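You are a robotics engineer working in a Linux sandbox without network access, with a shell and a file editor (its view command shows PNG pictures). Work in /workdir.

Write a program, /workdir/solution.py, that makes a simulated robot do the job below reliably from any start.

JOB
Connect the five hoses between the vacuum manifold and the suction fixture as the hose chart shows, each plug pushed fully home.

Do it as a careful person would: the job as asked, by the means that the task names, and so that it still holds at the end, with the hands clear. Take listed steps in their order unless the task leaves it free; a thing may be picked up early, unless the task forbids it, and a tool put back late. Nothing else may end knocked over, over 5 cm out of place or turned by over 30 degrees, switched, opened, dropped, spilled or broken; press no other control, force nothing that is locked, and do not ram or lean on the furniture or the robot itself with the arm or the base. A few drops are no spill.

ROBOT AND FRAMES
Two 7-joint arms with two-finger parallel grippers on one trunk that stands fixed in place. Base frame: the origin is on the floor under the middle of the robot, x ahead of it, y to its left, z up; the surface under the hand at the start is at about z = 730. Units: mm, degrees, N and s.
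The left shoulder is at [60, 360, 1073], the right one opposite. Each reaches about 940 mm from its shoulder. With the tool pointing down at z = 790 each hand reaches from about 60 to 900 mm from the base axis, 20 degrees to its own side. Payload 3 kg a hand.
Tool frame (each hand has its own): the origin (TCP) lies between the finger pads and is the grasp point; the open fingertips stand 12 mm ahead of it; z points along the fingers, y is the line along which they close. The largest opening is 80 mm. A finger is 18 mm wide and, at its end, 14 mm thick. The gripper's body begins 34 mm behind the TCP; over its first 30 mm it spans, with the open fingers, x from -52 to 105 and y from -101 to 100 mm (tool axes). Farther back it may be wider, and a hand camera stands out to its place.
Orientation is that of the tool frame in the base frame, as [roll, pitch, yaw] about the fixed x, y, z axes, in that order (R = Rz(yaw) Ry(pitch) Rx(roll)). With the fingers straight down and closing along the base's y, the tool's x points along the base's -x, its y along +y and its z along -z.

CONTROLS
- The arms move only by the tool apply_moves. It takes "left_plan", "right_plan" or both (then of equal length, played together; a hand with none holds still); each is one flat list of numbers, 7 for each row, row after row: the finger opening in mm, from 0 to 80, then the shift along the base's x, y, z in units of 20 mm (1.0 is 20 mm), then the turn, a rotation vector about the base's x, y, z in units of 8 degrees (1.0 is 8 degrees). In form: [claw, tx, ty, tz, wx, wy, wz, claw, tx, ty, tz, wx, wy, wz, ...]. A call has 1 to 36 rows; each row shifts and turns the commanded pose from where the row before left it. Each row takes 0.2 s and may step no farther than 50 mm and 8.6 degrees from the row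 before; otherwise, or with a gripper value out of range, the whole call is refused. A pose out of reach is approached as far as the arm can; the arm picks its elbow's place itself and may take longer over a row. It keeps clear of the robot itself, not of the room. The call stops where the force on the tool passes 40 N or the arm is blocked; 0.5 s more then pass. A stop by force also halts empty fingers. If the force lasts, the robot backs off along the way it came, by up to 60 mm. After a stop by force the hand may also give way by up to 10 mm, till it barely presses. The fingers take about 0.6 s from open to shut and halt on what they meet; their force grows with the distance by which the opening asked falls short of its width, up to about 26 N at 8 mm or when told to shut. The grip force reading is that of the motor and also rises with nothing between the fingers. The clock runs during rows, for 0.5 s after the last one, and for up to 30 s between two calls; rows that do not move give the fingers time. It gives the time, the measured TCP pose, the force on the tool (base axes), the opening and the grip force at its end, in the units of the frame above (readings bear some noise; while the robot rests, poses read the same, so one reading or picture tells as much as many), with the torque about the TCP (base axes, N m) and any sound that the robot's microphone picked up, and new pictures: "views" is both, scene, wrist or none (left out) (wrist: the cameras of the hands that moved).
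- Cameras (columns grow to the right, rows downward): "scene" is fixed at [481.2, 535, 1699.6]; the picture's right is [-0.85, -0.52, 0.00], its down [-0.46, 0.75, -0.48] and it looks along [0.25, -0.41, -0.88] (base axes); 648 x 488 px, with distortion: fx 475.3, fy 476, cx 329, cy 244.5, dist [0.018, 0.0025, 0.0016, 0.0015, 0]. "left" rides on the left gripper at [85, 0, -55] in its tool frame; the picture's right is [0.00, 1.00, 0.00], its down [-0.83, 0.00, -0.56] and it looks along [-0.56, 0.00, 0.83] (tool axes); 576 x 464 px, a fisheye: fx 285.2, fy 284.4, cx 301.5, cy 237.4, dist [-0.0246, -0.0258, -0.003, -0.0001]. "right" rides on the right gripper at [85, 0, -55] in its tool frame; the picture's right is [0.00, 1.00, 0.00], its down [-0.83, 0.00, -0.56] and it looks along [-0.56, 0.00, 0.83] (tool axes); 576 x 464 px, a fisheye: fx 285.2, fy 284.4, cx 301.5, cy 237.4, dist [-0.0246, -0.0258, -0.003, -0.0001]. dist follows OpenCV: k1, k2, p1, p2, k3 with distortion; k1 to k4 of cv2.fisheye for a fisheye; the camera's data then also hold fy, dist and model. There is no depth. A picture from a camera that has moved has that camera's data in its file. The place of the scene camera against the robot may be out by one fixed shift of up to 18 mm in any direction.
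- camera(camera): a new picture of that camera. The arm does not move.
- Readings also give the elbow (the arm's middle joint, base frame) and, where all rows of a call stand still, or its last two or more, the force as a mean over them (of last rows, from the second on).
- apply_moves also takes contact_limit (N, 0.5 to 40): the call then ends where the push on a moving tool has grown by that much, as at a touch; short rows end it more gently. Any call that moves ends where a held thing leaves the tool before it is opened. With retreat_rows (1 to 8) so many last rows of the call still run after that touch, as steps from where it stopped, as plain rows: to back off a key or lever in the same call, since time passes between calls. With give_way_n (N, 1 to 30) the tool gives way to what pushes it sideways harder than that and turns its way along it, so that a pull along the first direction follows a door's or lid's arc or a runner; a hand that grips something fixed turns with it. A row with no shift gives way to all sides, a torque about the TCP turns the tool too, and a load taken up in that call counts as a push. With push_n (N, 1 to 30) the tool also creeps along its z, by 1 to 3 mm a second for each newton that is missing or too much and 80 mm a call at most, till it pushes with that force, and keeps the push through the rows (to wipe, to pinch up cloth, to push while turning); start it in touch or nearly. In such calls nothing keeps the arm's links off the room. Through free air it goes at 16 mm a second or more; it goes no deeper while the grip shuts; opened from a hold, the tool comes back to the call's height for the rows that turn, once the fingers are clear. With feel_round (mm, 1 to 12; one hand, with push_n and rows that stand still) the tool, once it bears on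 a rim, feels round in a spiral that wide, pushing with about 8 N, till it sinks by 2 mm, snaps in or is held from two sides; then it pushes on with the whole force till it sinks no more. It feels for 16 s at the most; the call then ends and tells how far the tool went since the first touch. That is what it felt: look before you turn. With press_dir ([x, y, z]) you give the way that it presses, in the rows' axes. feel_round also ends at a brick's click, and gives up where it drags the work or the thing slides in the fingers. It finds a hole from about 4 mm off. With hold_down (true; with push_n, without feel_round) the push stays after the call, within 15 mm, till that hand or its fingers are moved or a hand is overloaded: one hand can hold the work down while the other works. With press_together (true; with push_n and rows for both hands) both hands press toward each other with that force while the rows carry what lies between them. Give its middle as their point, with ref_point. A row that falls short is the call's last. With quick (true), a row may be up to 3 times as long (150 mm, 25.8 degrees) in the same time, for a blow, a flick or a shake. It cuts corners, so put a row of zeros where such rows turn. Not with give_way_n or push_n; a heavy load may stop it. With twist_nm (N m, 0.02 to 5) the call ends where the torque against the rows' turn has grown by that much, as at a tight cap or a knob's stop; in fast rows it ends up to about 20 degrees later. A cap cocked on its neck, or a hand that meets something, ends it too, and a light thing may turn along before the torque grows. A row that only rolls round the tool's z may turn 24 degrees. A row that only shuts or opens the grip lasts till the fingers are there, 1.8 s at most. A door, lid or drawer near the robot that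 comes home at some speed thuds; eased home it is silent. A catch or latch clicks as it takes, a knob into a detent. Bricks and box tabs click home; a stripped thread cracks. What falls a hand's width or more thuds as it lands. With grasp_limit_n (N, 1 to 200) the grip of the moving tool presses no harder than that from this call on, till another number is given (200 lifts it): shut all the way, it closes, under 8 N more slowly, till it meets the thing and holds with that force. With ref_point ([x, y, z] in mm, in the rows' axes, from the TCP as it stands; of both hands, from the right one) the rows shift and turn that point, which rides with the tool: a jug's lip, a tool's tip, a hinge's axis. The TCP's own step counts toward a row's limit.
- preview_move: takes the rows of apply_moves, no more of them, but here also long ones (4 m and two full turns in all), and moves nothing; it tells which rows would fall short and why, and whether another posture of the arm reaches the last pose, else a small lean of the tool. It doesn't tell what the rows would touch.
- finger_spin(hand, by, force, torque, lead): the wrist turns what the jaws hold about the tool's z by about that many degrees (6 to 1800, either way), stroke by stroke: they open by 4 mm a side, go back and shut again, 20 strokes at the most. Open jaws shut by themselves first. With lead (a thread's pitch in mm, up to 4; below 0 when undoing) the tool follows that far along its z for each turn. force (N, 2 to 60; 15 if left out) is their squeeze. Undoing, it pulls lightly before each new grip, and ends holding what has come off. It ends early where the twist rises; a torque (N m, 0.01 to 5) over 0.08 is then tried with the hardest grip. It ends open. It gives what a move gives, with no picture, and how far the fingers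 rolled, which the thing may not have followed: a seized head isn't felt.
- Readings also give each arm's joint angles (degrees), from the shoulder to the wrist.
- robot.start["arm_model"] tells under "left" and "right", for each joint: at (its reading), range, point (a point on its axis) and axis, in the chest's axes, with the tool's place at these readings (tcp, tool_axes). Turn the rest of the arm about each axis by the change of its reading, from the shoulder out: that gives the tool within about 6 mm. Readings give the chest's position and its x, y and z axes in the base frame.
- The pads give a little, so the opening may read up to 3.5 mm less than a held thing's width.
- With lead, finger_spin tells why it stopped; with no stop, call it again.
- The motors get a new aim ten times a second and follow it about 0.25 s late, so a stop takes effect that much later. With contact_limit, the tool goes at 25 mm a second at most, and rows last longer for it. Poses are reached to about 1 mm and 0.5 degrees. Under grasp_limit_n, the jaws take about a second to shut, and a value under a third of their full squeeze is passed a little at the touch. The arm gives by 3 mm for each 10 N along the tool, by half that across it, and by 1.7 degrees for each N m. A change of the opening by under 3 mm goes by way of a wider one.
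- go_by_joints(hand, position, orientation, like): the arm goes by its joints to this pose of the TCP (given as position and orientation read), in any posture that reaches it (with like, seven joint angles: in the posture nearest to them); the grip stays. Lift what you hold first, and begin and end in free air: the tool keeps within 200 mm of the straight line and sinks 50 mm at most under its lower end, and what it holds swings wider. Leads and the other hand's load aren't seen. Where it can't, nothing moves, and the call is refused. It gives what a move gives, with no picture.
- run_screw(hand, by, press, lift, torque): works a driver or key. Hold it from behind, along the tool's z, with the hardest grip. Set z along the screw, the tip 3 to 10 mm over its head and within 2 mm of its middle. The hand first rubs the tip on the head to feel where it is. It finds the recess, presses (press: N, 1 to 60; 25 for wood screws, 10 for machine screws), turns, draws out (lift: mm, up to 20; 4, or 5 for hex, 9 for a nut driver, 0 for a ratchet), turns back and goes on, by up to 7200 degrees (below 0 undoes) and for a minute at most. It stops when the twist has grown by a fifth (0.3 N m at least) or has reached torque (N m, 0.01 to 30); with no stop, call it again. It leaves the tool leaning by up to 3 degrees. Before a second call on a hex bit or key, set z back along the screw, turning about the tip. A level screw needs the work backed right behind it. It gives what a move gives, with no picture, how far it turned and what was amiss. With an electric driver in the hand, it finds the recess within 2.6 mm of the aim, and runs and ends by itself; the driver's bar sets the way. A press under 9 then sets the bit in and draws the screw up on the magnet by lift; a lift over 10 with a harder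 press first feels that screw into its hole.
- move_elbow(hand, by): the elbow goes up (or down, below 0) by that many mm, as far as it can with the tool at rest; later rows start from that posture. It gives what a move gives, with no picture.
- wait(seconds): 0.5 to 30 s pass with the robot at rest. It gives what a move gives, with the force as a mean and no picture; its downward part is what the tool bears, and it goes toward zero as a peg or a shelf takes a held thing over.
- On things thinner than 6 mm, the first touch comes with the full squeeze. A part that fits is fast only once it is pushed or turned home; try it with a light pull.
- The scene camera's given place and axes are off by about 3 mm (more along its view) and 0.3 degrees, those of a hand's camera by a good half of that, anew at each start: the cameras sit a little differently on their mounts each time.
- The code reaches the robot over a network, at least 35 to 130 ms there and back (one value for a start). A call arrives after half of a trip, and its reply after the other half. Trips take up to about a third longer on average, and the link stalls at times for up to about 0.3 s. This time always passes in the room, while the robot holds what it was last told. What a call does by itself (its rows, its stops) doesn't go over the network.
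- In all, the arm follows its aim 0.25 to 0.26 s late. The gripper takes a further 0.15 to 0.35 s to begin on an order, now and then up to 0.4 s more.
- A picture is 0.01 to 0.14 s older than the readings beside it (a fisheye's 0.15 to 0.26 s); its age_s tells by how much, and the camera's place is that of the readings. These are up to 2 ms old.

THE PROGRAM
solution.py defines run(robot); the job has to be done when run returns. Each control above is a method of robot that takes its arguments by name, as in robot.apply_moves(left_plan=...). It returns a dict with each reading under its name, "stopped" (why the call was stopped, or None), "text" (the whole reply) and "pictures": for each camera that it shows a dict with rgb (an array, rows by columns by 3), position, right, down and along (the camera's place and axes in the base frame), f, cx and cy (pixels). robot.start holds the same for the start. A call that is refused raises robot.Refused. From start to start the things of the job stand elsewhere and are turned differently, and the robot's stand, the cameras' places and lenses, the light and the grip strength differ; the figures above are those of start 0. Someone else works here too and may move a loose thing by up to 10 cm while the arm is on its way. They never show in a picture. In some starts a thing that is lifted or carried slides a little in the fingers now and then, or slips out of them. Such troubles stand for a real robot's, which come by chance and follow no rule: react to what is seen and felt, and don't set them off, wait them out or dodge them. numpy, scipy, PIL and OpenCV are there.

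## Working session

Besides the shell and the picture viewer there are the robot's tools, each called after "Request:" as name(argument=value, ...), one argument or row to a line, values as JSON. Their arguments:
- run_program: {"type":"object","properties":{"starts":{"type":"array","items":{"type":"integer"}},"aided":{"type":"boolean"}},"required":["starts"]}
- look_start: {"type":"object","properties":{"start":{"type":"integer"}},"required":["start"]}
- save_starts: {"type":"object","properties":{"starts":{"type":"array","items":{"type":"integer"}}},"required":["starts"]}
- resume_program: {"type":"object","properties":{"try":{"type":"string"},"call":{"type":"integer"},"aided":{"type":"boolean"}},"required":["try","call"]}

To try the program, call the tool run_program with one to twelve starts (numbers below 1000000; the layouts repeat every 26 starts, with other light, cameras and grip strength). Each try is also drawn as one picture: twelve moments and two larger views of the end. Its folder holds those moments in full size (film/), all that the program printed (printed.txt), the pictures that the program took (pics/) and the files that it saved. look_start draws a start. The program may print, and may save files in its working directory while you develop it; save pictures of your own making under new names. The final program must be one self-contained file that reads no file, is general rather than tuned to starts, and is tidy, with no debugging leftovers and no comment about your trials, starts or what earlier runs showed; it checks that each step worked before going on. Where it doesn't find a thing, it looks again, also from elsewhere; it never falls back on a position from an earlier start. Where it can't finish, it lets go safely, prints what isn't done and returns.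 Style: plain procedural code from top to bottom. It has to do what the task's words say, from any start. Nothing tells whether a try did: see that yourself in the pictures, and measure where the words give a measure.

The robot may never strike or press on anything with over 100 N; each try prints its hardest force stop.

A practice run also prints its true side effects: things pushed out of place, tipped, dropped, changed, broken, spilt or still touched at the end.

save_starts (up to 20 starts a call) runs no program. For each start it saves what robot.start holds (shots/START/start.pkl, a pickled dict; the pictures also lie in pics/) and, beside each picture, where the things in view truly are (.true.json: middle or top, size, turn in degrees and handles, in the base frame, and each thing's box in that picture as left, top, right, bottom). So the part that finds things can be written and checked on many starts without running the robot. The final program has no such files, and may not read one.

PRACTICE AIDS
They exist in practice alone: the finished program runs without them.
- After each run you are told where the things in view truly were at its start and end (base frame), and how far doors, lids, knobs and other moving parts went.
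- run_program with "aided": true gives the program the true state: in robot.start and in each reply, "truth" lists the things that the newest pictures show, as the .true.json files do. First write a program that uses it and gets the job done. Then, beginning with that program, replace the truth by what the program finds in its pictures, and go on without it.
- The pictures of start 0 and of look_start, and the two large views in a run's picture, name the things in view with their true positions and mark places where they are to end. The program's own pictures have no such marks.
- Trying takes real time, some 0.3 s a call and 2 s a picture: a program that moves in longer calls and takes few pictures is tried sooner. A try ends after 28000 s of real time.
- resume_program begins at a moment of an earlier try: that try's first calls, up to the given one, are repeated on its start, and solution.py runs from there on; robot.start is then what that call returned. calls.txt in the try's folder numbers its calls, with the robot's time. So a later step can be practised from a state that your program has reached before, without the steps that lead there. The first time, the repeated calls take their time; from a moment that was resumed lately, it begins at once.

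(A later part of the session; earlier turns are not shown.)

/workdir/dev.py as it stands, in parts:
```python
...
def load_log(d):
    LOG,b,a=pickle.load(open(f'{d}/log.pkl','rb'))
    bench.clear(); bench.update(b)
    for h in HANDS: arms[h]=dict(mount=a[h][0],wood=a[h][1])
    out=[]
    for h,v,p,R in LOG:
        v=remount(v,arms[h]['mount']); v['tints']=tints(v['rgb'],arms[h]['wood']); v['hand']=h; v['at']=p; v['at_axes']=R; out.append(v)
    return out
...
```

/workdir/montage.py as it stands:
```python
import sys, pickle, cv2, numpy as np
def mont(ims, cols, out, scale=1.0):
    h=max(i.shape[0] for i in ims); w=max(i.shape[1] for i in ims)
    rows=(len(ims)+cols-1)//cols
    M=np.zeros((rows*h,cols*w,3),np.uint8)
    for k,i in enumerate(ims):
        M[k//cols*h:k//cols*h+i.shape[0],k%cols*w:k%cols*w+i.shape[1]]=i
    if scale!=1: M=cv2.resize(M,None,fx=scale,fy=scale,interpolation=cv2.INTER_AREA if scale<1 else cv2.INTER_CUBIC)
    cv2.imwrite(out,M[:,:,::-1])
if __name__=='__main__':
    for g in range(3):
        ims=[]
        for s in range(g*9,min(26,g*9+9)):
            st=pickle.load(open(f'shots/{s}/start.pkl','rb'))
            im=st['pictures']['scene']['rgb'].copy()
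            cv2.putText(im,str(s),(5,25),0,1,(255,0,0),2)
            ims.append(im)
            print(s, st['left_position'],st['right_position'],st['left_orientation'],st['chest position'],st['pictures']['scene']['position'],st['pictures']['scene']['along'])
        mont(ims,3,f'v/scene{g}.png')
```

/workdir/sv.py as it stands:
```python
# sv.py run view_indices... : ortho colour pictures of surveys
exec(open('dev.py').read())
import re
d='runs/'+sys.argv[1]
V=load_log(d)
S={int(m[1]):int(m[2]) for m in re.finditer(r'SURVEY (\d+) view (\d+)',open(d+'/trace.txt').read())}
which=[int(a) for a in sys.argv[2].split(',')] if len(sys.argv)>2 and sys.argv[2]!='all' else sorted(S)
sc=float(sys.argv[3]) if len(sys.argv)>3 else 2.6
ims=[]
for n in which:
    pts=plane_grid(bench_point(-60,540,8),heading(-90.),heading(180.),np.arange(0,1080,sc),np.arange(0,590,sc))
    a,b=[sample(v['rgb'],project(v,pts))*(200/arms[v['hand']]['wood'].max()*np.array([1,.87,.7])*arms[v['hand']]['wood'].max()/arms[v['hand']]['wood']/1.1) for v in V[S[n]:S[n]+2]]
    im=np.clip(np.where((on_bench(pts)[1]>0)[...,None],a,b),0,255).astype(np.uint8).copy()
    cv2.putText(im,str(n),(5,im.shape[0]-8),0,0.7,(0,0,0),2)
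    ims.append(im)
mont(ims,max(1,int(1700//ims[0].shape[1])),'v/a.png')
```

```bash
cd /workdir && grep -h -B3 "take False" runs/008_start*/trace.txt | cut -c1-170; grep -h "^   shut" runs/008_start*/trace.txt | awk '{print $2}' | sort -n | uniq -c | tr -s ' \n' ' '; python3 - <<'E'
exec(open('dev.py').read())
ims=[]
for d,k in (('008_start0',49),('008_start7',40),('008_start0',61),('008_start0',70),('008_start2',22),('008_start0',43)):
    V=load_log('runs/'+d); ims.append(V[k]['rgb'][:330,130:470])
mont(ims,6,'v/a.png',0.85)
E
```

```text
SURVEY 13 view 47 t 348.4 490.6 gaps {'lr': -5.8, 'ly': -2.3, 'lg': -5.8, 'lb': -5.3, 'lw': -5.8, 'ry': -2.9, 'rw': -5.9}
 shift green right len 0.0 [161.1, -253.7, 19.0] -89.8 to [221.1, -253.7, 12.0] -89.8 view 49
   . right t 502.2 [162.0, -257.7, 23.2] stopped in row 5 (right hand): the force on the tool changed by as much as was asked; the commanded pose now lies on the row's li
   take False err [-1.0, -1.6, 131.0] o 25.9 0.1
--
SURVEY 7 view 29 t 214.2 182.8 gaps {'lr': -5.8, 'lw': -11.3, 'ry': -2.4, 'rw': -5.4}
 shift blue left len 0.0 [149.7, 178.0, 19.0] 70.2 to [183.9, 232.5, 19.0] 81.9 view 31
   . left t 225.3 [148.2, 184.3, 24.6] stopped in row 5 (left hand): the force on the tool changed by as much as was asked; the commanded pose now lies on the row's line,
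   take False err [-0.6, -0.3, 131.6] o 26.0 0.0
--
SURVEY 11 view 41 t 319.1 286.4 gaps {'lr': -5.4, 'lg': -5.4, 'lw': -10.4, 'rr': -5.4, 'ry': -2.4, 'rw': -4.9}
 shift blue left len 0.0 [155.4, 181.8, 19.0] 80.6 to [177.8, 234.1, 19.0] 88.4 view 43
   . left t 331.1 [153.8, 187.7, 24.6] stopped in row 5 (left hand): the force on the tool changed by as much as was asked; the commanded pose now lies on the row's line,
   take False err [-0.0, 0.7, 130.0] o 25.8 0.1
--
SURVEY 10 view 38 t 306.2 274.7 gaps {'lr': -5.8, 'ly': -2.8, 'lg': -5.8, 'lb': -5.3, 'lw': -5.8, 'rb': -6.3, 'rw': -6.8}
 shift green right len 0.0 [329.7, -219.0, 19.0] 73.2 to [195.4, -225.0, 19.0] 116.1 view 40
   . right t 317.4 [330.2, -216.7, 23.9] stopped in row 5 (right hand): the force on the tool changed by as much as was asked; the commanded pose now lies on the row's li
   take False err [-0.5, 0.3, 130.7] o 26.4 0.0
 1 4.5 1 4.7 1 5.0 1 5.1 1 5.3 1 5.4 1 5.6 1 5.7 1 14.1 4 14.3 4 14.4 3 14.5 7 14.6 13 14.7 8 14.8 7 14.9 8 15.0 9 15.1 3 15.2 1 15.3 
```

View /workdir/v/a.png

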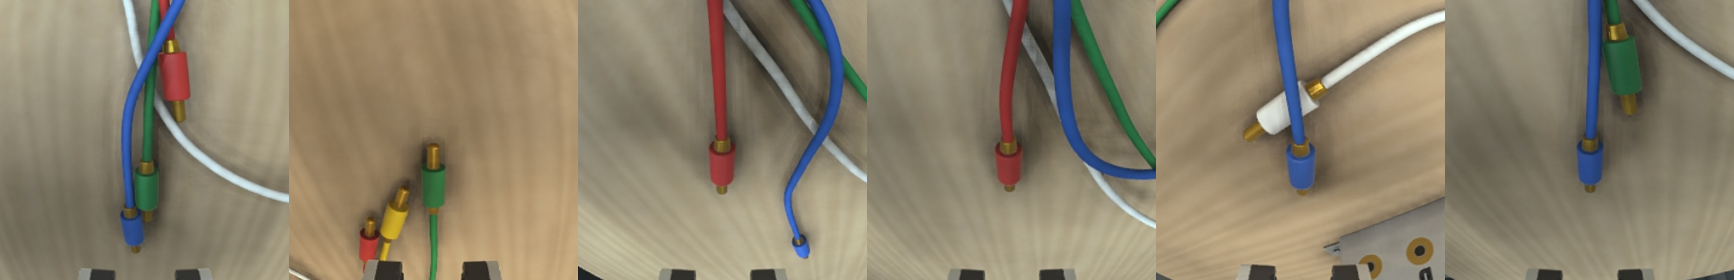

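```bash
cd /workdir && grep -E "SURVEY|^ (shift|connect)|^ ->" runs/008_start2/trace.txt | tail -32 | cut -c1-150 | grep -v "^ ->" ; python3 sv.py 008_start2 13,14,15,16,17,18,19,20
```

```text
SURVEY 8 view 32 t 122.7 321.0 gaps {'lw': -11.3, 'rw': -10.9}
 connect blue right right [104.8, -240.4, 14.2] -44.7 view 34
SURVEY 9 view 35 t 122.7 373.0 gaps {'lw': -11.3, 'rw': -11.3}
 connect white left left [131.9, 302.8, 14.2] 90.7 view 37
SURVEY 10 view 38 t 408.2 373.0 gaps {'lw': -5.8, 'rw': -9.8}
 connect green left left [125.8, 164.0, 14.2] 71.2 view 40
SURVEY 11 view 41 t 439.0 373.0 gaps {'lg': -5.3, 'lw': -6.3, 'rw': -10.3}
 shift blue left len 0.0 [132.3, 72.9, 19.0] 8.3 to [188.6, 125.0, 19.0] 35.6 view 43
SURVEY 12 view 44 t 461.9 373.0 gaps {'lg': -4.8, 'lw': -3.8, 'rw': -9.8}
 connect green right right [266.0, -229.7, 14.2] -86.1 view 46
SURVEY 13 view 47 t 461.9 491.1 gaps {'lg': -4.8, 'lw': -4.3, 'rg': -5.4, 'rw': -10.4}
 connect white right right [317.7, -238.4, 14.2] -95.7 view 49
SURVEY 14 view 50 t 461.9 545.0 gaps {'lg': -4.8, 'lw': -4.3, 'rg': -5.9, 'rw': -10.4}
 connect white right right [322.2, -240.9, 14.2] -96.5 view 52
SURVEY 15 view 53 t 461.9 576.8 gaps {'lg': -5.3, 'lw': -4.3, 'rg': -5.3, 'rw': -6.3}
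 shift blue left len 0.0 [389.6, 176.9, 12.0] -41.3 to [340.4, 242.2, 12.0] -64.7 view 55
SURVEY 16 view 56 t 599.3 576.8 gaps {'lg': -5.3, 'lw': -3.8, 'rg': -5.3, 'rw': -6.3}
 connect blue left left [339.2, 240.6, 14.2] 118.4 view 58
SURVEY 17 view 59 t 637.0 576.8 gaps {'lg': -4.3, 'lb': -4.8, 'lw': -3.8, 'rg': -5.3, 'rw': -6.3}
SURVEY 18 view 61 t 645.4 647.0 gaps {'lg': -4.0, 'lb': -4.5, 'lw': -3.5, 'rg': -5.0, 'rw': -6.0}
SURVEY 19 view 63 t 654.2 656.2 gaps {'lg': -5.6, 'lb': -6.1, 'lw': -5.1, 'rg': -6.6, 'rw': -7.1}
SURVEY 20 view 65 t 661.2 662.7 gaps {'lg': -5.3, 'lb': -5.3, 'lw': -4.3, 'rg': -5.4, 'rw': -6.9}
SURVEY 21 view 67 t 667.5 669.1 gaps {'lg': -4.6, 'lb': -4.6, 'lw': -4.1, 'rg': -5.6, 'rw': -6.6}
```

View /workdir/v/a.png

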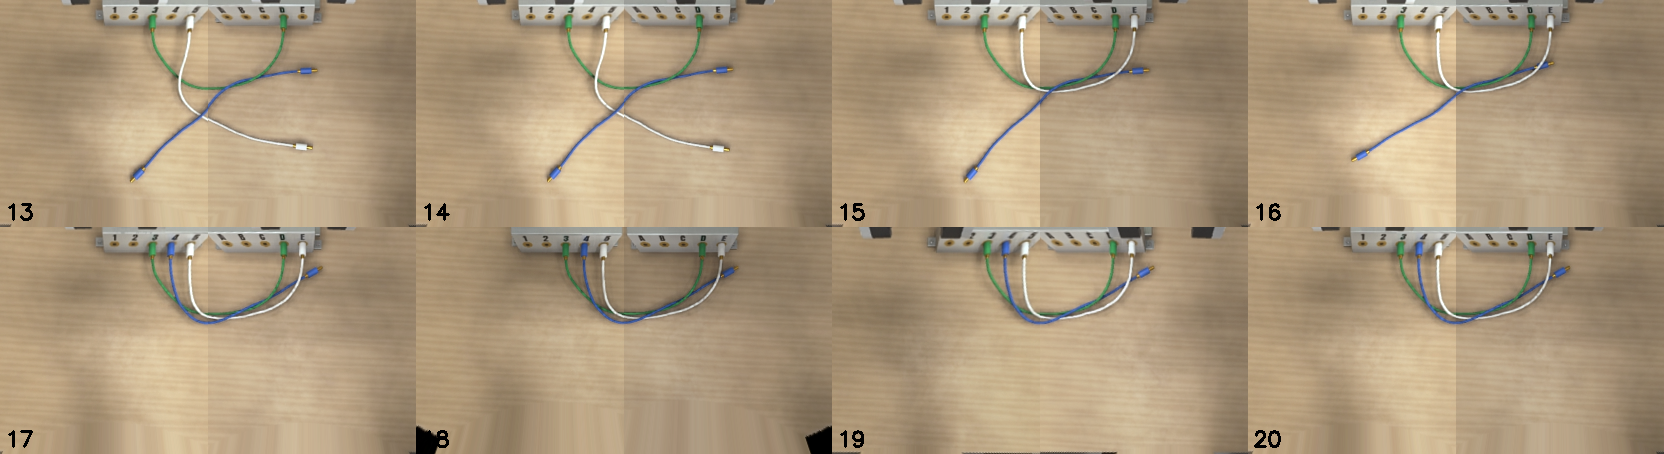

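```bash
cd /workdir && wc -l src/*.py dbg.py dev.py && cat src/a_base.py
```

```text
  243 src/a_base.py
  142 src/b_ports.py
   97 src/c_chart.py
  185 src/d_table.py
   79 src/e_hand.py
  133 src/f_plan.py
  126 src/g_act.py
   49 src/h_main.py
   40 dbg.py
   25 dev.py
 1119 total
"""Connect five hoses between the manifold and the fixture as the wall chart shows.

The hand cameras measure the ten ports, read the chart and map the hoses on the table. The plugs
are then picked up one by one and pushed home. A plug that cannot be gripped where it lies is first
drawn to a free place by its hose. Units are mm, degrees and N; places are in the base frame.
"""
from functools import lru_cache

import cv2
import numpy as np
from scipy import ndimage
from scipy.optimize import least_squares, linear_sum_assignment
from scipy.spatial.transform import Rotation

HANDS = ("left", "right")
SIDE = {"left": 1, "right": -1}
UP = np.array([0.0, 0.0, 1.0])
TABLE_GUESS = 730.0

# Sizes of the parts. Along a plug, 0 is the middle of its coloured sleeve and the tip is ahead.
PORT_PITCH, PORT_HEIGHT, RING_RADIUS = 45.0, 40.0, 11.0
BLOCK_HALF, BLOCK_TOP = 115.0, 80.0
SLEEVE_RADIUS, SLEEVE_HALF, TIP_END, BARB_END = 8.0, 14.0, 30.0, -22.0
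HOSE_RADIUS, HOSE_LENGTH = 3.0, 490.0

# A plug is carried with the fingers leaning toward its tip, holding it a little behind the sleeve's middle.
GRIP_TILT, GRIP_BEHIND, GRIP_OPENING = 18.0, 5.0, 24.0

# Boxes (depth behind the face, way to the left, height) that hold each block and what stands behind it.
FURNITURE = {"left": [((0, -115, 0), (300, 115, 80)),       # manifold and supply pipe
                      ((12, -135, 0), (45, 135, 6)),        # its feet
                      ((12, 38, 0), (300, 92, 152))],       # gauge
             "right": [((0, -115, 0), (300, 115, 80)),      # port block of the fixture
                       ((8, -135, 0), (300, 135, 12)),      # base plate
                       ((45, -90, 0), (300, 90, 160)),      # workpiece, its near side
                       ((75, -125, 0), (300, 125, 160))]}   # workpiece and suction cups

# Boxes of the hand in its tool frame, without the fingers.
HAND = [((-20, -101, -105), (20, 101, -34)),    # body
        ((-53, -30, -82), (-33, 30, -44)),      # connector
        ((20, -28, -85), (95, 28, -49)),        # camera
        ((95, -28, -85), (107, 28, -58)),
        ((-50, -50, -180), (50, 50, -105))]     # wrist

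# Colours as log(red/green) and log(blue/green), taken relative to the wood of the table.
COLOURS = ("red", "yellow", "green", "blue", "white")
CHROMA = {"red": (0.78, 0.16), "yellow": (-0.02, -0.85), "green": (-0.78, -0.25),
          "blue": (-0.44, 0.74), "white": (-0.17, 0.21), "brass": (0.2, -0.75)}

arms = {}    # per hand: commanded pose, last reading, correction of the camera mount
bench = {}   # table height, port blocks and chart, as measured


# ---------------------------------------------------------------- geometry and cameras

def heading(yaw):
    """Level unit vector(s) at the given yaw."""
    a = np.radians(yaw)
    return np.stack([np.cos(a), np.sin(a), np.zeros_like(a)], -1)


def yaw_of(vector):
    return np.degrees(np.arctan2(vector[..., 1], vector[..., 0]))


def wrap(angle):
    return (angle + 180.0) % 360.0 - 180.0


def unit(vector):
    return vector / (np.linalg.norm(vector, axis=-1, keepdims=True) + 1e-12)


def tool_axes(yaw, tilt):
    """Tool orientation with the fingers leaning by tilt toward yaw and the camera behind them."""
    return Rotation.from_euler("yz", [-tilt, yaw], degrees=True).as_matrix() @ np.diag([-1.0, 1.0, -1.0])


def bench_point(distance, sideways, height):
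    """The place so far in front of the port faces, left of the gap between the blocks and over the table."""
    return bench["origin"] - distance * heading(bench["yaw"]) + sideways * heading(bench["yaw"] + 90.0) + height * UP


def on_bench(points):
    """The reverse of bench_point."""
    offset = np.asarray(points) - bench["origin"]
    return -offset @ heading(bench["yaw"]), offset @ heading(bench["yaw"] + 90.0), offset[..., 2]


def remount(picture, mount):
    """The picture with its camera shifted and turned by the mount's error."""
    axes = np.array([picture["right"], picture["down"], picture["along"]], float)
    turned = Rotation.from_rotvec(mount[3:], degrees=True).as_matrix() @ axes
    return dict(picture, eye=np.asarray(picture["position"], float) + mount[:3] @ axes, axes=turned)


def project(view, points):
    """Pixels of points in a fisheye view."""
    q = (np.asarray(points) - view["eye"]) @ view["axes"].T
    k = view["dist"]
    r = np.hypot(q[..., 0], q[..., 1]) + 1e-9
    t = np.minimum(np.arctan2(r, q[..., 2]), 1.4)
    t2 = t * t
    scale = t * (1 + t2 * (k[0] + t2 * (k[1] + t2 * (k[2] + t2 * k[3])))) / r
    return np.stack([view["f"] * q[..., 0] * scale + view["cx"], view["fy"] * q[..., 1] * scale + view["cy"]], -1)


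def rays(view, pixels):
    """Unit directions of pixels in a fisheye view."""
    pixels = np.asarray(pixels, float)
    x, y = (pixels[..., 0] - view["cx"]) / view["f"], (pixels[..., 1] - view["cy"]) / view["fy"]
    k = view["dist"]
    r = np.hypot(x, y) + 1e-12
    t = r
    for _ in range(12):
        t2 = t * t
        t = np.minimum(r / (1 + t2 * (k[0] + t2 * (k[1] + t2 * (k[2] + t2 * k[3])))), 1.4)
    return np.stack([np.sin(t) * x / r, np.sin(t) * y / r, np.cos(t)], -1) @ view["axes"]


def in_clear_view(view, pixels):
    """Whether pixels lie inside the lens circle and short of the hand's own fingers."""
    x, y = (pixels[..., 0] - view["cx"]) / view["f"], (pixels[..., 1] - view["cy"]) / view["fy"]
    return (np.hypot(x, y) < 0.93) & (y < 0.23) & (pixels[..., 1] > 1)


def sample(image, pixels):
    """Values of an image at a two-dimensional array of pixels."""
    pixels = pixels.astype(np.float32)
    return cv2.remap(image, pixels[..., 0], pixels[..., 1], cv2.INTER_LINEAR, borderMode=cv2.BORDER_REPLICATE)


def plane_grid(origin, across, down, columns, rows):
    """Points of a plane, as rows by columns by 3."""
    return origin + np.asarray(columns)[None, :, None] * across + np.asarray(rows)[:, None, None] * down


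def wood_colour(view):
    """Colour of the table in a view: the median of what lies ahead of the robot and looks like wood."""
    points = plane_grid(TABLE_GUESS * UP, heading(0.0), heading(90.0), np.arange(300, 900, 6), np.arange(-550, 650, 6))
    pixels = project(view, points)
    colours = sample(view["rgb"], pixels)[in_clear_view(view, pixels)].astype(float) + 1
    warmth = np.log(colours[:, 0] / colours[:, 2])
    colours = colours[(warmth > 0.2) & (warmth < 0.75) & (colours[:, 1] > 40)]
    return np.median(colours, 0) if len(colours) > 30 else None


def tints(rgb, wood):
    """log(red/green), log(blue/green) and log(green) of colours, relative to the wood."""
    level = np.log(rgb.astype(np.float32) / wood.astype(np.float32) + 0.02)
    return np.stack([level[..., 0] - level[..., 1], level[..., 2] - level[..., 1], level[..., 1]], -1)


def colour_shares(shade):
    """For each hose colour and for brass, how much of it (0 to 1) each pixel shows."""
    shares = {}
    for name, chroma in CHROMA.items():
        size = np.hypot(*chroma)
        along = (shade[..., 0] * chroma[0] + shade[..., 1] * chroma[1]) / size
        beside = np.abs(shade[..., 0] * chroma[1] - shade[..., 1] * chroma[0]) / size
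        purity = np.clip((0.75 * along + 0.06 - beside) / (0.3 * np.abs(along) + 0.03), 0, 1)
        shares[name] = np.clip((along / size - 0.15) / 0.6, 0, 1) * purity
    shares["white"] *= 1 - np.clip(2.5 * cv2.dilate(shares["blue"] - 0.45, np.ones((5, 5), np.uint8)), 0, 1)
    shares["blue"] *= 1 - shares["white"] * (shade[..., 2] > -0.15)
    return shares


def look(robot, hand):
    """A new picture from the hand's camera, with its corrected place and its colours."""
    arm = arms[hand]
    view = remount(robot.camera(camera=hand)["pictures"][hand], arm["mount"])
    if arm["wood"] is None:
        arm["wood"] = wood_colour(view)
    view["tints"] = tints(view["rgb"], arm["wood"])
    return view


# ---------------------------------------------------------------- motion

def measured_pose(hand, reply):
    return (np.array(reply[hand + "_position"], float),
            Rotation.from_euler("xyz", reply[hand + "_orientation"], degrees=True).as_matrix())


def take_reading(hand, reply, resume):
    """Keep a reply; where the hand did not get to its aim, go on from where it is."""
    arm = arms[hand]
    arm["reply"] = reply
    arm["at"], arm["at_axes"] = measured_pose(hand, reply)
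    if resume:
        arm["aim"], arm["axes"] = arm["at"], arm["at_axes"]
        across = arm["axes"][:, 1]
        arm["yaw"] += wrap(yaw_of(across) - 90.0 - arm["yaw"])
        arm["tilt"] = np.degrees(np.arctan2(arm["axes"][:, 2] @ heading(arm["yaw"]), -arm["axes"][2, 2]))


def move(robot, hand, path, opening=None, step=40.0, settle=0, **options):
    """Go through (position, yaw, tilt) poses in straight lines. True if the hand got to the last."""
    arm = arms[hand]
    if opening is not None:
        arm["opening"] = float(opening)
    rows = []
    for position, yaw, tilt in path:
        start, yaw0, tilt0 = arm["aim"], arm["yaw"], arm["tilt"]
        count = int(max(np.linalg.norm(position - start) / step, np.hypot(yaw - yaw0, tilt - tilt0) / 7.5)) + 1
        for share in np.arange(1, count + 1) / count:
            axes = tool_axes(yaw0 + share * (yaw - yaw0), tilt0 + share * (tilt - tilt0))
            turn = Rotation.from_matrix(axes @ arm["axes"].T).as_rotvec(degrees=True)
            turn *= min(1.0, 8.5 / (np.linalg.norm(turn) + 1e-9))
            rows.append([arm["opening"], *((position - start) / count / 20.0), *(turn / 8.0)])
            arm["axes"] = Rotation.from_rotvec(turn, degrees=True).as_matrix() @ arm["axes"]
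        arm.update(aim=np.array(position, float), yaw=float(yaw), tilt=float(tilt))
    rows += [[arm["opening"], 0, 0, 0, 0, 0, 0]] * settle
    for first in range(0, len(rows), 36):
        plan = [float(value) for row in rows[first:first + 36] for value in row]
        reply = robot.apply_moves(**{hand + "_plan": plan}, **options)
        if reply["stopped"]:
            take_reading(hand, reply, True)
            return False
    arrived = np.linalg.norm(measured_pose(hand, reply)[0] - arm["aim"]) < 8.0
    take_reading(hand, reply, not arrived)
    return arrived


def shift(robot, hand, by, **options):
    """Move the hand by a vector without turning it."""
    arm = arms[hand]
    return move(robot, hand, [(arm["aim"] + by, arm["yaw"], arm["tilt"])], **options)


def set_opening(robot, hand, opening):
    """Open or shut the fingers; gives the opening that they come to."""
    move(robot, hand, [], opening=opening, settle=1)
    return arms[hand]["reply"][hand + "_opening"]


def wake_arms(robot):
    for hand in HANDS:
        arms[hand] = dict(yaw=0.0, opening=robot.start[hand + "_opening"], mount=np.zeros(6))
        arms[hand]["opening"] = min(arms[hand]["opening"], 80.0)
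        take_reading(hand, robot.start, True)
        arms[hand]["wood"] = wood_colour(remount(robot.start["pictures"][hand], np.zeros(6)))
```

```bash
cd /workdir && cat src/d_table.py src/e_hand.py
```

```text
# ---------------------------------------------------------------- what lies on the table

def block_frame(hand, points):
    """Depth behind the block's face, way to the left of its middle and height over the table."""
    block = bench[hand]
    offset = np.asarray(points) - block["middle"]
    return np.stack([offset @ heading(block["yaw"]), offset @ heading(block["yaw"] + 90.0), offset[..., 2] + PORT_HEIGHT], -1)


def behind_furniture(eye, points):
    """Whether the way from the eye to each point runs through the blocks or what stands by them."""
    hidden = np.zeros(points.shape[:-1], bool)
    for hand in HANDS:
        start = block_frame(hand, eye)
        way = block_frame(hand, points) - start + 1e-6
        for low, high in FURNITURE[hand]:
            first, second = (np.subtract(low, 4.0) - start) / way, (np.add(high, 4.0) - start) / way
            enter, leave = np.minimum(first, second).max(-1), np.maximum(first, second).min(-1)
            hidden |= (enter < leave) & (enter < 1) & (leave > 0)
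    return hidden


def enlarged(coarse, factor, shape):
    """A layer that was worked out at every factor-th point, for all points."""
    v, u = np.mgrid[:shape[0], :shape[1]]
    return sample(coarse.astype(np.float32), np.stack([u, v], -1) / factor)


def table_map(views, corner, size):
    """A plan of the table, 1 mm to a cell, with each cell from the view that sees it most steeply."""
    corner = np.array([corner[0], corner[1], bench["table"] + SLEEVE_RADIUS])
    points = plane_grid(corner, heading(90.0), heading(0.0), np.arange(size[1]), np.arange(size[0]))
    shade, steepest = np.zeros(points.shape, np.float32), np.zeros(size, np.float32)
    eyes = np.zeros(points.shape, np.float32)
    for view in views:
        pixels = project(view, points)
        seen = in_clear_view(view, pixels) & (enlarged(behind_furniture(view["eye"], points[::2, ::2]), 2, size) < 0.5)
        raw = sample(view["tints"], pixels)
        coarse = np.where(seen[::5, ::5, None], raw[::5, ::5], 0)
        ground = enlarged(ndimage.median_filter(coarse, (11, 11, 1)), 5, size)
        seen &= ndimage.minimum_filter(np.hypot(ground[..., 0], ground[..., 1]) < 0.2, 9)
        steepness = seen * (view["eye"][2] - corner[2]) / np.linalg.norm(points - view["eye"], axis=-1)
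        better = steepness > np.maximum(steepest, 0.35)
        shade[better], steepest[better], eyes[better] = (raw - ground)[better], steepness[better], view["eye"]
    layers = colour_shares(shade)
    return dict(layers, corner=corner, seen=(steepest > 0).astype(np.float32), eyes=eyes,
                anything=np.max(list(layers.values()), 0))


def lookup(table, layer, points):
    """Values of one layer of the plan at points; 0 off the plan."""
    cells = np.moveaxis(np.asarray(points)[..., :2] - table["corner"][:2], -1, 0)
    return ndimage.map_coordinates(table[layer], cells.reshape(2, -1), order=1).reshape(cells.shape[1:])


def strip(place, yaw, along, across):
    """A level grid of points about a place, so far along the yaw and so far to the left of it."""
    yaw = np.asarray(yaw, float)[..., None, None]
    return (np.asarray(place)[..., None, None, :] + np.asarray(along, float)[:, None, None] * heading(yaw)
            + np.asarray(across, float)[None, :, None] * heading(yaw + 90.0))


def fit_plug(table, colour, place):
    """Place, yaw and likeness (0 to 1) of the plug whose sleeve lies about there."""
    along, across = np.arange(-24.0, 24.1, 1.5), np.arange(-13.5, 13.6, 1.5)
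    sight = place - table["eyes"][tuple((place - table["corner"])[:2].astype(int))]
    sight /= -sight[2]

    def outline(yaw):
        slant = np.abs([sight @ heading(yaw), sight @ heading(yaw + 90.0)])
        width = SLEEVE_RADIUS * np.hypot(1, slant[1])
        length = SLEEVE_HALF + SLEEVE_RADIUS * slant[0] * np.sqrt(np.clip(1 - (across / width) ** 2, 0, 1))
        inside = np.minimum(length - np.abs(along)[:, None], width - np.abs(across))
        return 1 / (1 + np.exp(-inside / 0.9))

    weight = np.where((np.abs(along)[:, None] > SLEEVE_HALF + 1) & (np.abs(across) < 6), 0.3, 1.0)

    def errors(x):
        found = lookup(table, colour, strip([x[0], x[1], 0.0], x[2], along, across))
        return (weight * (found - outline(x[2]))).ravel()

    yaw = min(np.arange(0.0, 180.0, 15.0), key=lambda yaw: np.sum(errors([*place[:2], yaw]) ** 2))
    fit = least_squares(lambda x: errors(x + [*place[:2], yaw]), np.zeros(3), diff_step=None, x_scale=[1, 1, 4], max_nfev=25,
                        jac=lambda x: np.stack([errors(x + [*place[:2], yaw] + step) - errors(x + [*place[:2], yaw] - step)
                                                for step in np.eye(3) / 2], -1))
    place, yaw = place + [fit.x[0], fit.x[1], 0.0], yaw + fit.x[2]
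    behind = [lookup(table, colour, strip(place, side, np.arange(-60, -33, 3), np.arange(-12, 13, 2))).max(1).mean()
              + 0.5 * lookup(table, "brass", strip(place, side, np.arange(24, 29, 2), [-2, 0, 2])).mean()
              for side in (yaw, yaw + 180.0)]
    likeness = 1 - np.sum(fit.fun ** 2) / np.sum(outline(yaw) ** 2)
    return dict(colour=colour, place=place, yaw=float(wrap(yaw + 180.0 * (behind[1] > behind[0]))), likeness=likeness)


def find_plugs(table, colour):
    """The plugs of that colour on the plan, the clearest first."""
    disc = cv2.getStructuringElement(cv2.MORPH_ELLIPSE, (17, 17)).astype(np.float32)
    filled = cv2.filter2D(table[colour], -1, disc / disc.sum())
    plugs = []
    for _ in range(5):
        row, column = np.unravel_index(filled.argmax(), filled.shape)
        if filled[row, column] < 0.5:
            break
        plug = fit_plug(table, colour, table["corner"] + [row, column, 0])
        cv2.circle(filled, (int(column), int(row)), 24, 0, -1)
        if plug["likeness"] > 0.66 and all(np.linalg.norm(plug["place"] - other["place"]) > 14 for other in plugs):
            plugs.append(plug)
    return sorted(plugs, key=lambda plug: -plug["likeness"])


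def trace_hose(table, colour, start, yaw, length=HOSE_LENGTH):
    """Points every 10 mm along the hose that leaves start toward yaw, as far as it can be followed."""
    table["ridge"] = cv2.GaussianBlur(table[colour], (0, 0), 1.5)
    paths, yaws, scores = np.array([[start]], float), np.array([yaw], float), np.zeros(1)
    bends = np.arange(-24.0, 24.1, 4.0)
    best, best_score = paths[0], 0.0
    for _ in range(int(length / 10)):
        turned = yaws[:, None] + bends
        ahead = paths[:, -1, None, None] + heading(turned)[:, :, None] * np.array([3.3, 6.7, 10.0])[:, None]
        gain = lookup(table, "ridge", ahead).mean(2) - 0.25 * lookup(table, "seen", ahead).mean(2) - 0.05
        totals = scores[:, None] + gain - 0.3 * (bends / 24.0) ** 2
        order = np.argsort(-totals.ravel())
        ends = ahead[:, :, -1].reshape(-1, 3)
        _, first = np.unique(np.round(np.c_[ends[order, :2] / 2.0, turned.ravel()[order] / 8.0]), axis=0, return_index=True)
        keep = order[np.sort(first)[:60]]
        paths = np.concatenate([paths[keep // len(bends)], ends[keep, None]], 1)
        yaws, scores = turned.ravel()[keep], totals.ravel()[keep]
        if scores[0] > best_score:
            best, best_score = paths[0], scores[0]
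        elif scores[0] < best_score - 2.5:
            break
    return best


def longest_piece(table, colour):
    """The hose of that colour, followed from its longest visible piece; None if there is none."""
    labels, _ = ndimage.label(table[colour] > 0.5)
    spans = [np.hypot(rows.stop - rows.start, columns.stop - columns.start) for rows, columns in ndimage.find_objects(labels)]
    if max(spans, default=0) < 70:
        return None
    cells = np.argwhere(labels == 1 + np.argmax(spans))
    seed = table["corner"] + [*cells[len(cells) // 2], 0]
    yaws = np.arange(0.0, 180.0, 10.0)
    yaw = yaws[lookup(table, colour, strip(seed, yaws, np.arange(-20, 21, 4), [0])).sum((1, 2)).argmax()]
    return np.vstack([trace_hose(table, colour, seed, yaw)[:0:-1], trace_hose(table, colour, seed, yaw + 180.0)])


def port_of(side, colour):
    return port_places(bench[side])[bench["chart"][side][colour]]


def loose_ends(table, colour, seated):
    """The ends of a hose that are not seated: each with its side, its plug (None if unseen) and the hose from it on."""
    sides = [side for side in HANDS if (side, colour) not in seated]
    ends = [dict(colour=colour, plug=plug, place=plug["place"],
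                 path=trace_hose(table, colour, plug["place"] + BARB_END * heading(plug["yaw"]), plug["yaw"] + 180.0))
            for plug in (find_plugs(table, colour) if sides else [])]
    ends = [end for end in ends if len(end["path"]) > 3][:len(sides)]
    if len(ends) < len(sides):
        path = ends[0]["path"] if ends else longest_piece(table, colour)
        if path is None:
            return []
        paths = [path[::-1]] if ends else [path, path[::-1]]
        if len(sides) == 1:
            port = port_of(HANDS[1 - HANDS.index(sides[0])], colour)
            paths = [max(paths, key=lambda path: np.linalg.norm(path[0] - port))]
        ends += [dict(colour=colour, plug=None, place=path[0], path=path) for path in paths]
    ends.sort(key=lambda end: -on_bench(end["place"])[1])
    return [dict(end, side=side) for end, side in zip(ends, sides)]


def seat_gap(view, side, colour):
    """How far the sleeve of a plug in its port stands off the face, or None if no plug is seen there."""
    port, yaw = port_of(side, colour), bench[side]["yaw"]
    distances = np.arange(18.0, 56.0, 0.5)
    points = strip(port, yaw + 180.0, distances, np.arange(-16.0, 16.1, 0.5))
    pixels = project(view, points)
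    ground = np.median(sample(view["tints"], project(view, strip(port, yaw + 180.0, np.arange(40, 110, 3), np.arange(-35, 36, 3)))), (0, 1))
    sight = (port - view["eye"]) / (view["eye"] - port)[2]
    widths = 0.5 * colour_shares(sample(view["tints"], pixels) - ground)[colour].sum(1) / np.hypot(1, sight @ heading(yaw + 90.0))
    wide = widths > 12.5
    if not wide.any() or wide[-1]:
        return None
    shoulder = distances[np.nonzero(wide)[0][-1]] - 0.6 * SLEEVE_RADIUS * abs(sight @ heading(yaw))
    return shoulder - 2 * SLEEVE_HALF

# ---------------------------------------------------------------- room for the hand

@lru_cache
def hand_outline(opening):
    """Points on the edges of the hand, in its tool frame."""
    half = opening / 2
    fingers = [((-9, side * half, z0), (9, side * (half + thick), z1))
               for side in (1, -1) for thick, z0, z1 in ((14, -8, 12), (26, -34, -8))]
    points = []
    for low, high in HAND + fingers:
        steps = [np.linspace(a, b, int(abs(b - a) / 12) + 2) for a, b in zip(low, high)]
        grid = np.stack(np.meshgrid(*steps), -1).reshape(-1, 3)
        points.append(grid[((grid == low) | (grid == high)).sum(1) >= 2])
    return np.vstack(points)


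def clearance(place, yaw, tilt, opening, seated=()):
    """Least distance of the hand from the furniture and from the plugs seated at (side, colour)."""
    points = place + hand_outline(opening) @ tool_axes(yaw, tilt).T
    least = np.inf
    for side in HANDS:
        across = [(2 - bench["chart"][side][colour]) * PORT_PITCH for at, colour in seated if at == side]
        boxes = np.array(FURNITURE[side] + [((-55, y - 8, 0), (0, y + 8, PORT_HEIGHT + 8)) for y in across], float)
        local = block_frame(side, points)[:, None]
        least = min(least, np.maximum(boxes[:, 0] - local, local - boxes[:, 1]).max(-1).min())
    return least


def within_reach(hand, place, yaw, tilt):
    """The yaw, taken the way round that the wrist allows, at which the hand gets to that pose; else None."""
    wrist = place - 210.0 * tool_axes(yaw, tilt)[:, 2] - [60.0, SIDE[hand] * 360.0, 0.0]
    yaw = wrap(yaw + SIDE[hand] * 20.0) - SIDE[hand] * 20.0
    if 230.0 < np.hypot(*wrist[:2]) < 785.0 and -175.0 < SIDE[hand] * yaw < 140.0 + SIDE[hand] * yaw_of(wrist):
        return yaw
    return None


def tip_height(tilt):
    """How high the tool's origin is when the fingertips touch the table."""
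    return 12.0 * np.cos(np.radians(tilt)) + 9.0 * abs(np.sin(np.radians(tilt)))


def at_height(place, height):
    return np.array([place[0], place[1], bench["table"] + height])


def survey_pose(hand, variant=0):
    distance, sideways, height = ((150, 250, 330), (110, 170, 300), (190, 330, 360))[variant % 3]
    return bench_point(distance, SIDE[hand] * sideways, height), bench["yaw"], -15.0


def travel(robot, hand, place, yaw, tilt, **options):
    """Take the empty hand to a pose, above everything that stands on the table."""
    arm = arms[hand]
    low = bench["table"] + 150.0
    path = [(place, yaw, tilt)]
    if place[2] < low:
        path.insert(0, (at_height(place, 150.0), yaw, tilt))
    if arm["aim"][2] < low:
        path.insert(0, (at_height(arm["aim"], 150.0), arm["yaw"], arm["tilt"]))
    return move(robot, hand, path, **options)


def make_room(robot, hand, places):
    """Draw the other hand aside if this one is to work at these places."""
    other = HANDS[1 - HANDS.index(hand)]
    needed = max(SIDE[other] * on_bench(place)[1] for place in places) + 310.0
    if needed > SIDE[other] * on_bench(arms[other]["aim"])[1]:
        travel(robot, other, bench_point(200.0, SIDE[other] * min(needed, 520.0), 360.0), bench["yaw"], -15.0)


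def survey(robot, variant=0):
    """Look down with both hands. Gives their views and a plan of the table."""
    for hand in sorted(HANDS, key=lambda hand: arms[hand]["aim"][2]):
        if np.linalg.norm(arms[hand]["aim"] - survey_pose(hand, variant)[0]) > 1.0:
            travel(robot, hand, *survey_pose(hand, variant), settle=2)
    views = {hand: look(robot, hand) for hand in HANDS}
    return views, table_map(views.values(), bench["origin"][:2] - [520.0, 600.0], (720, 1300))
```

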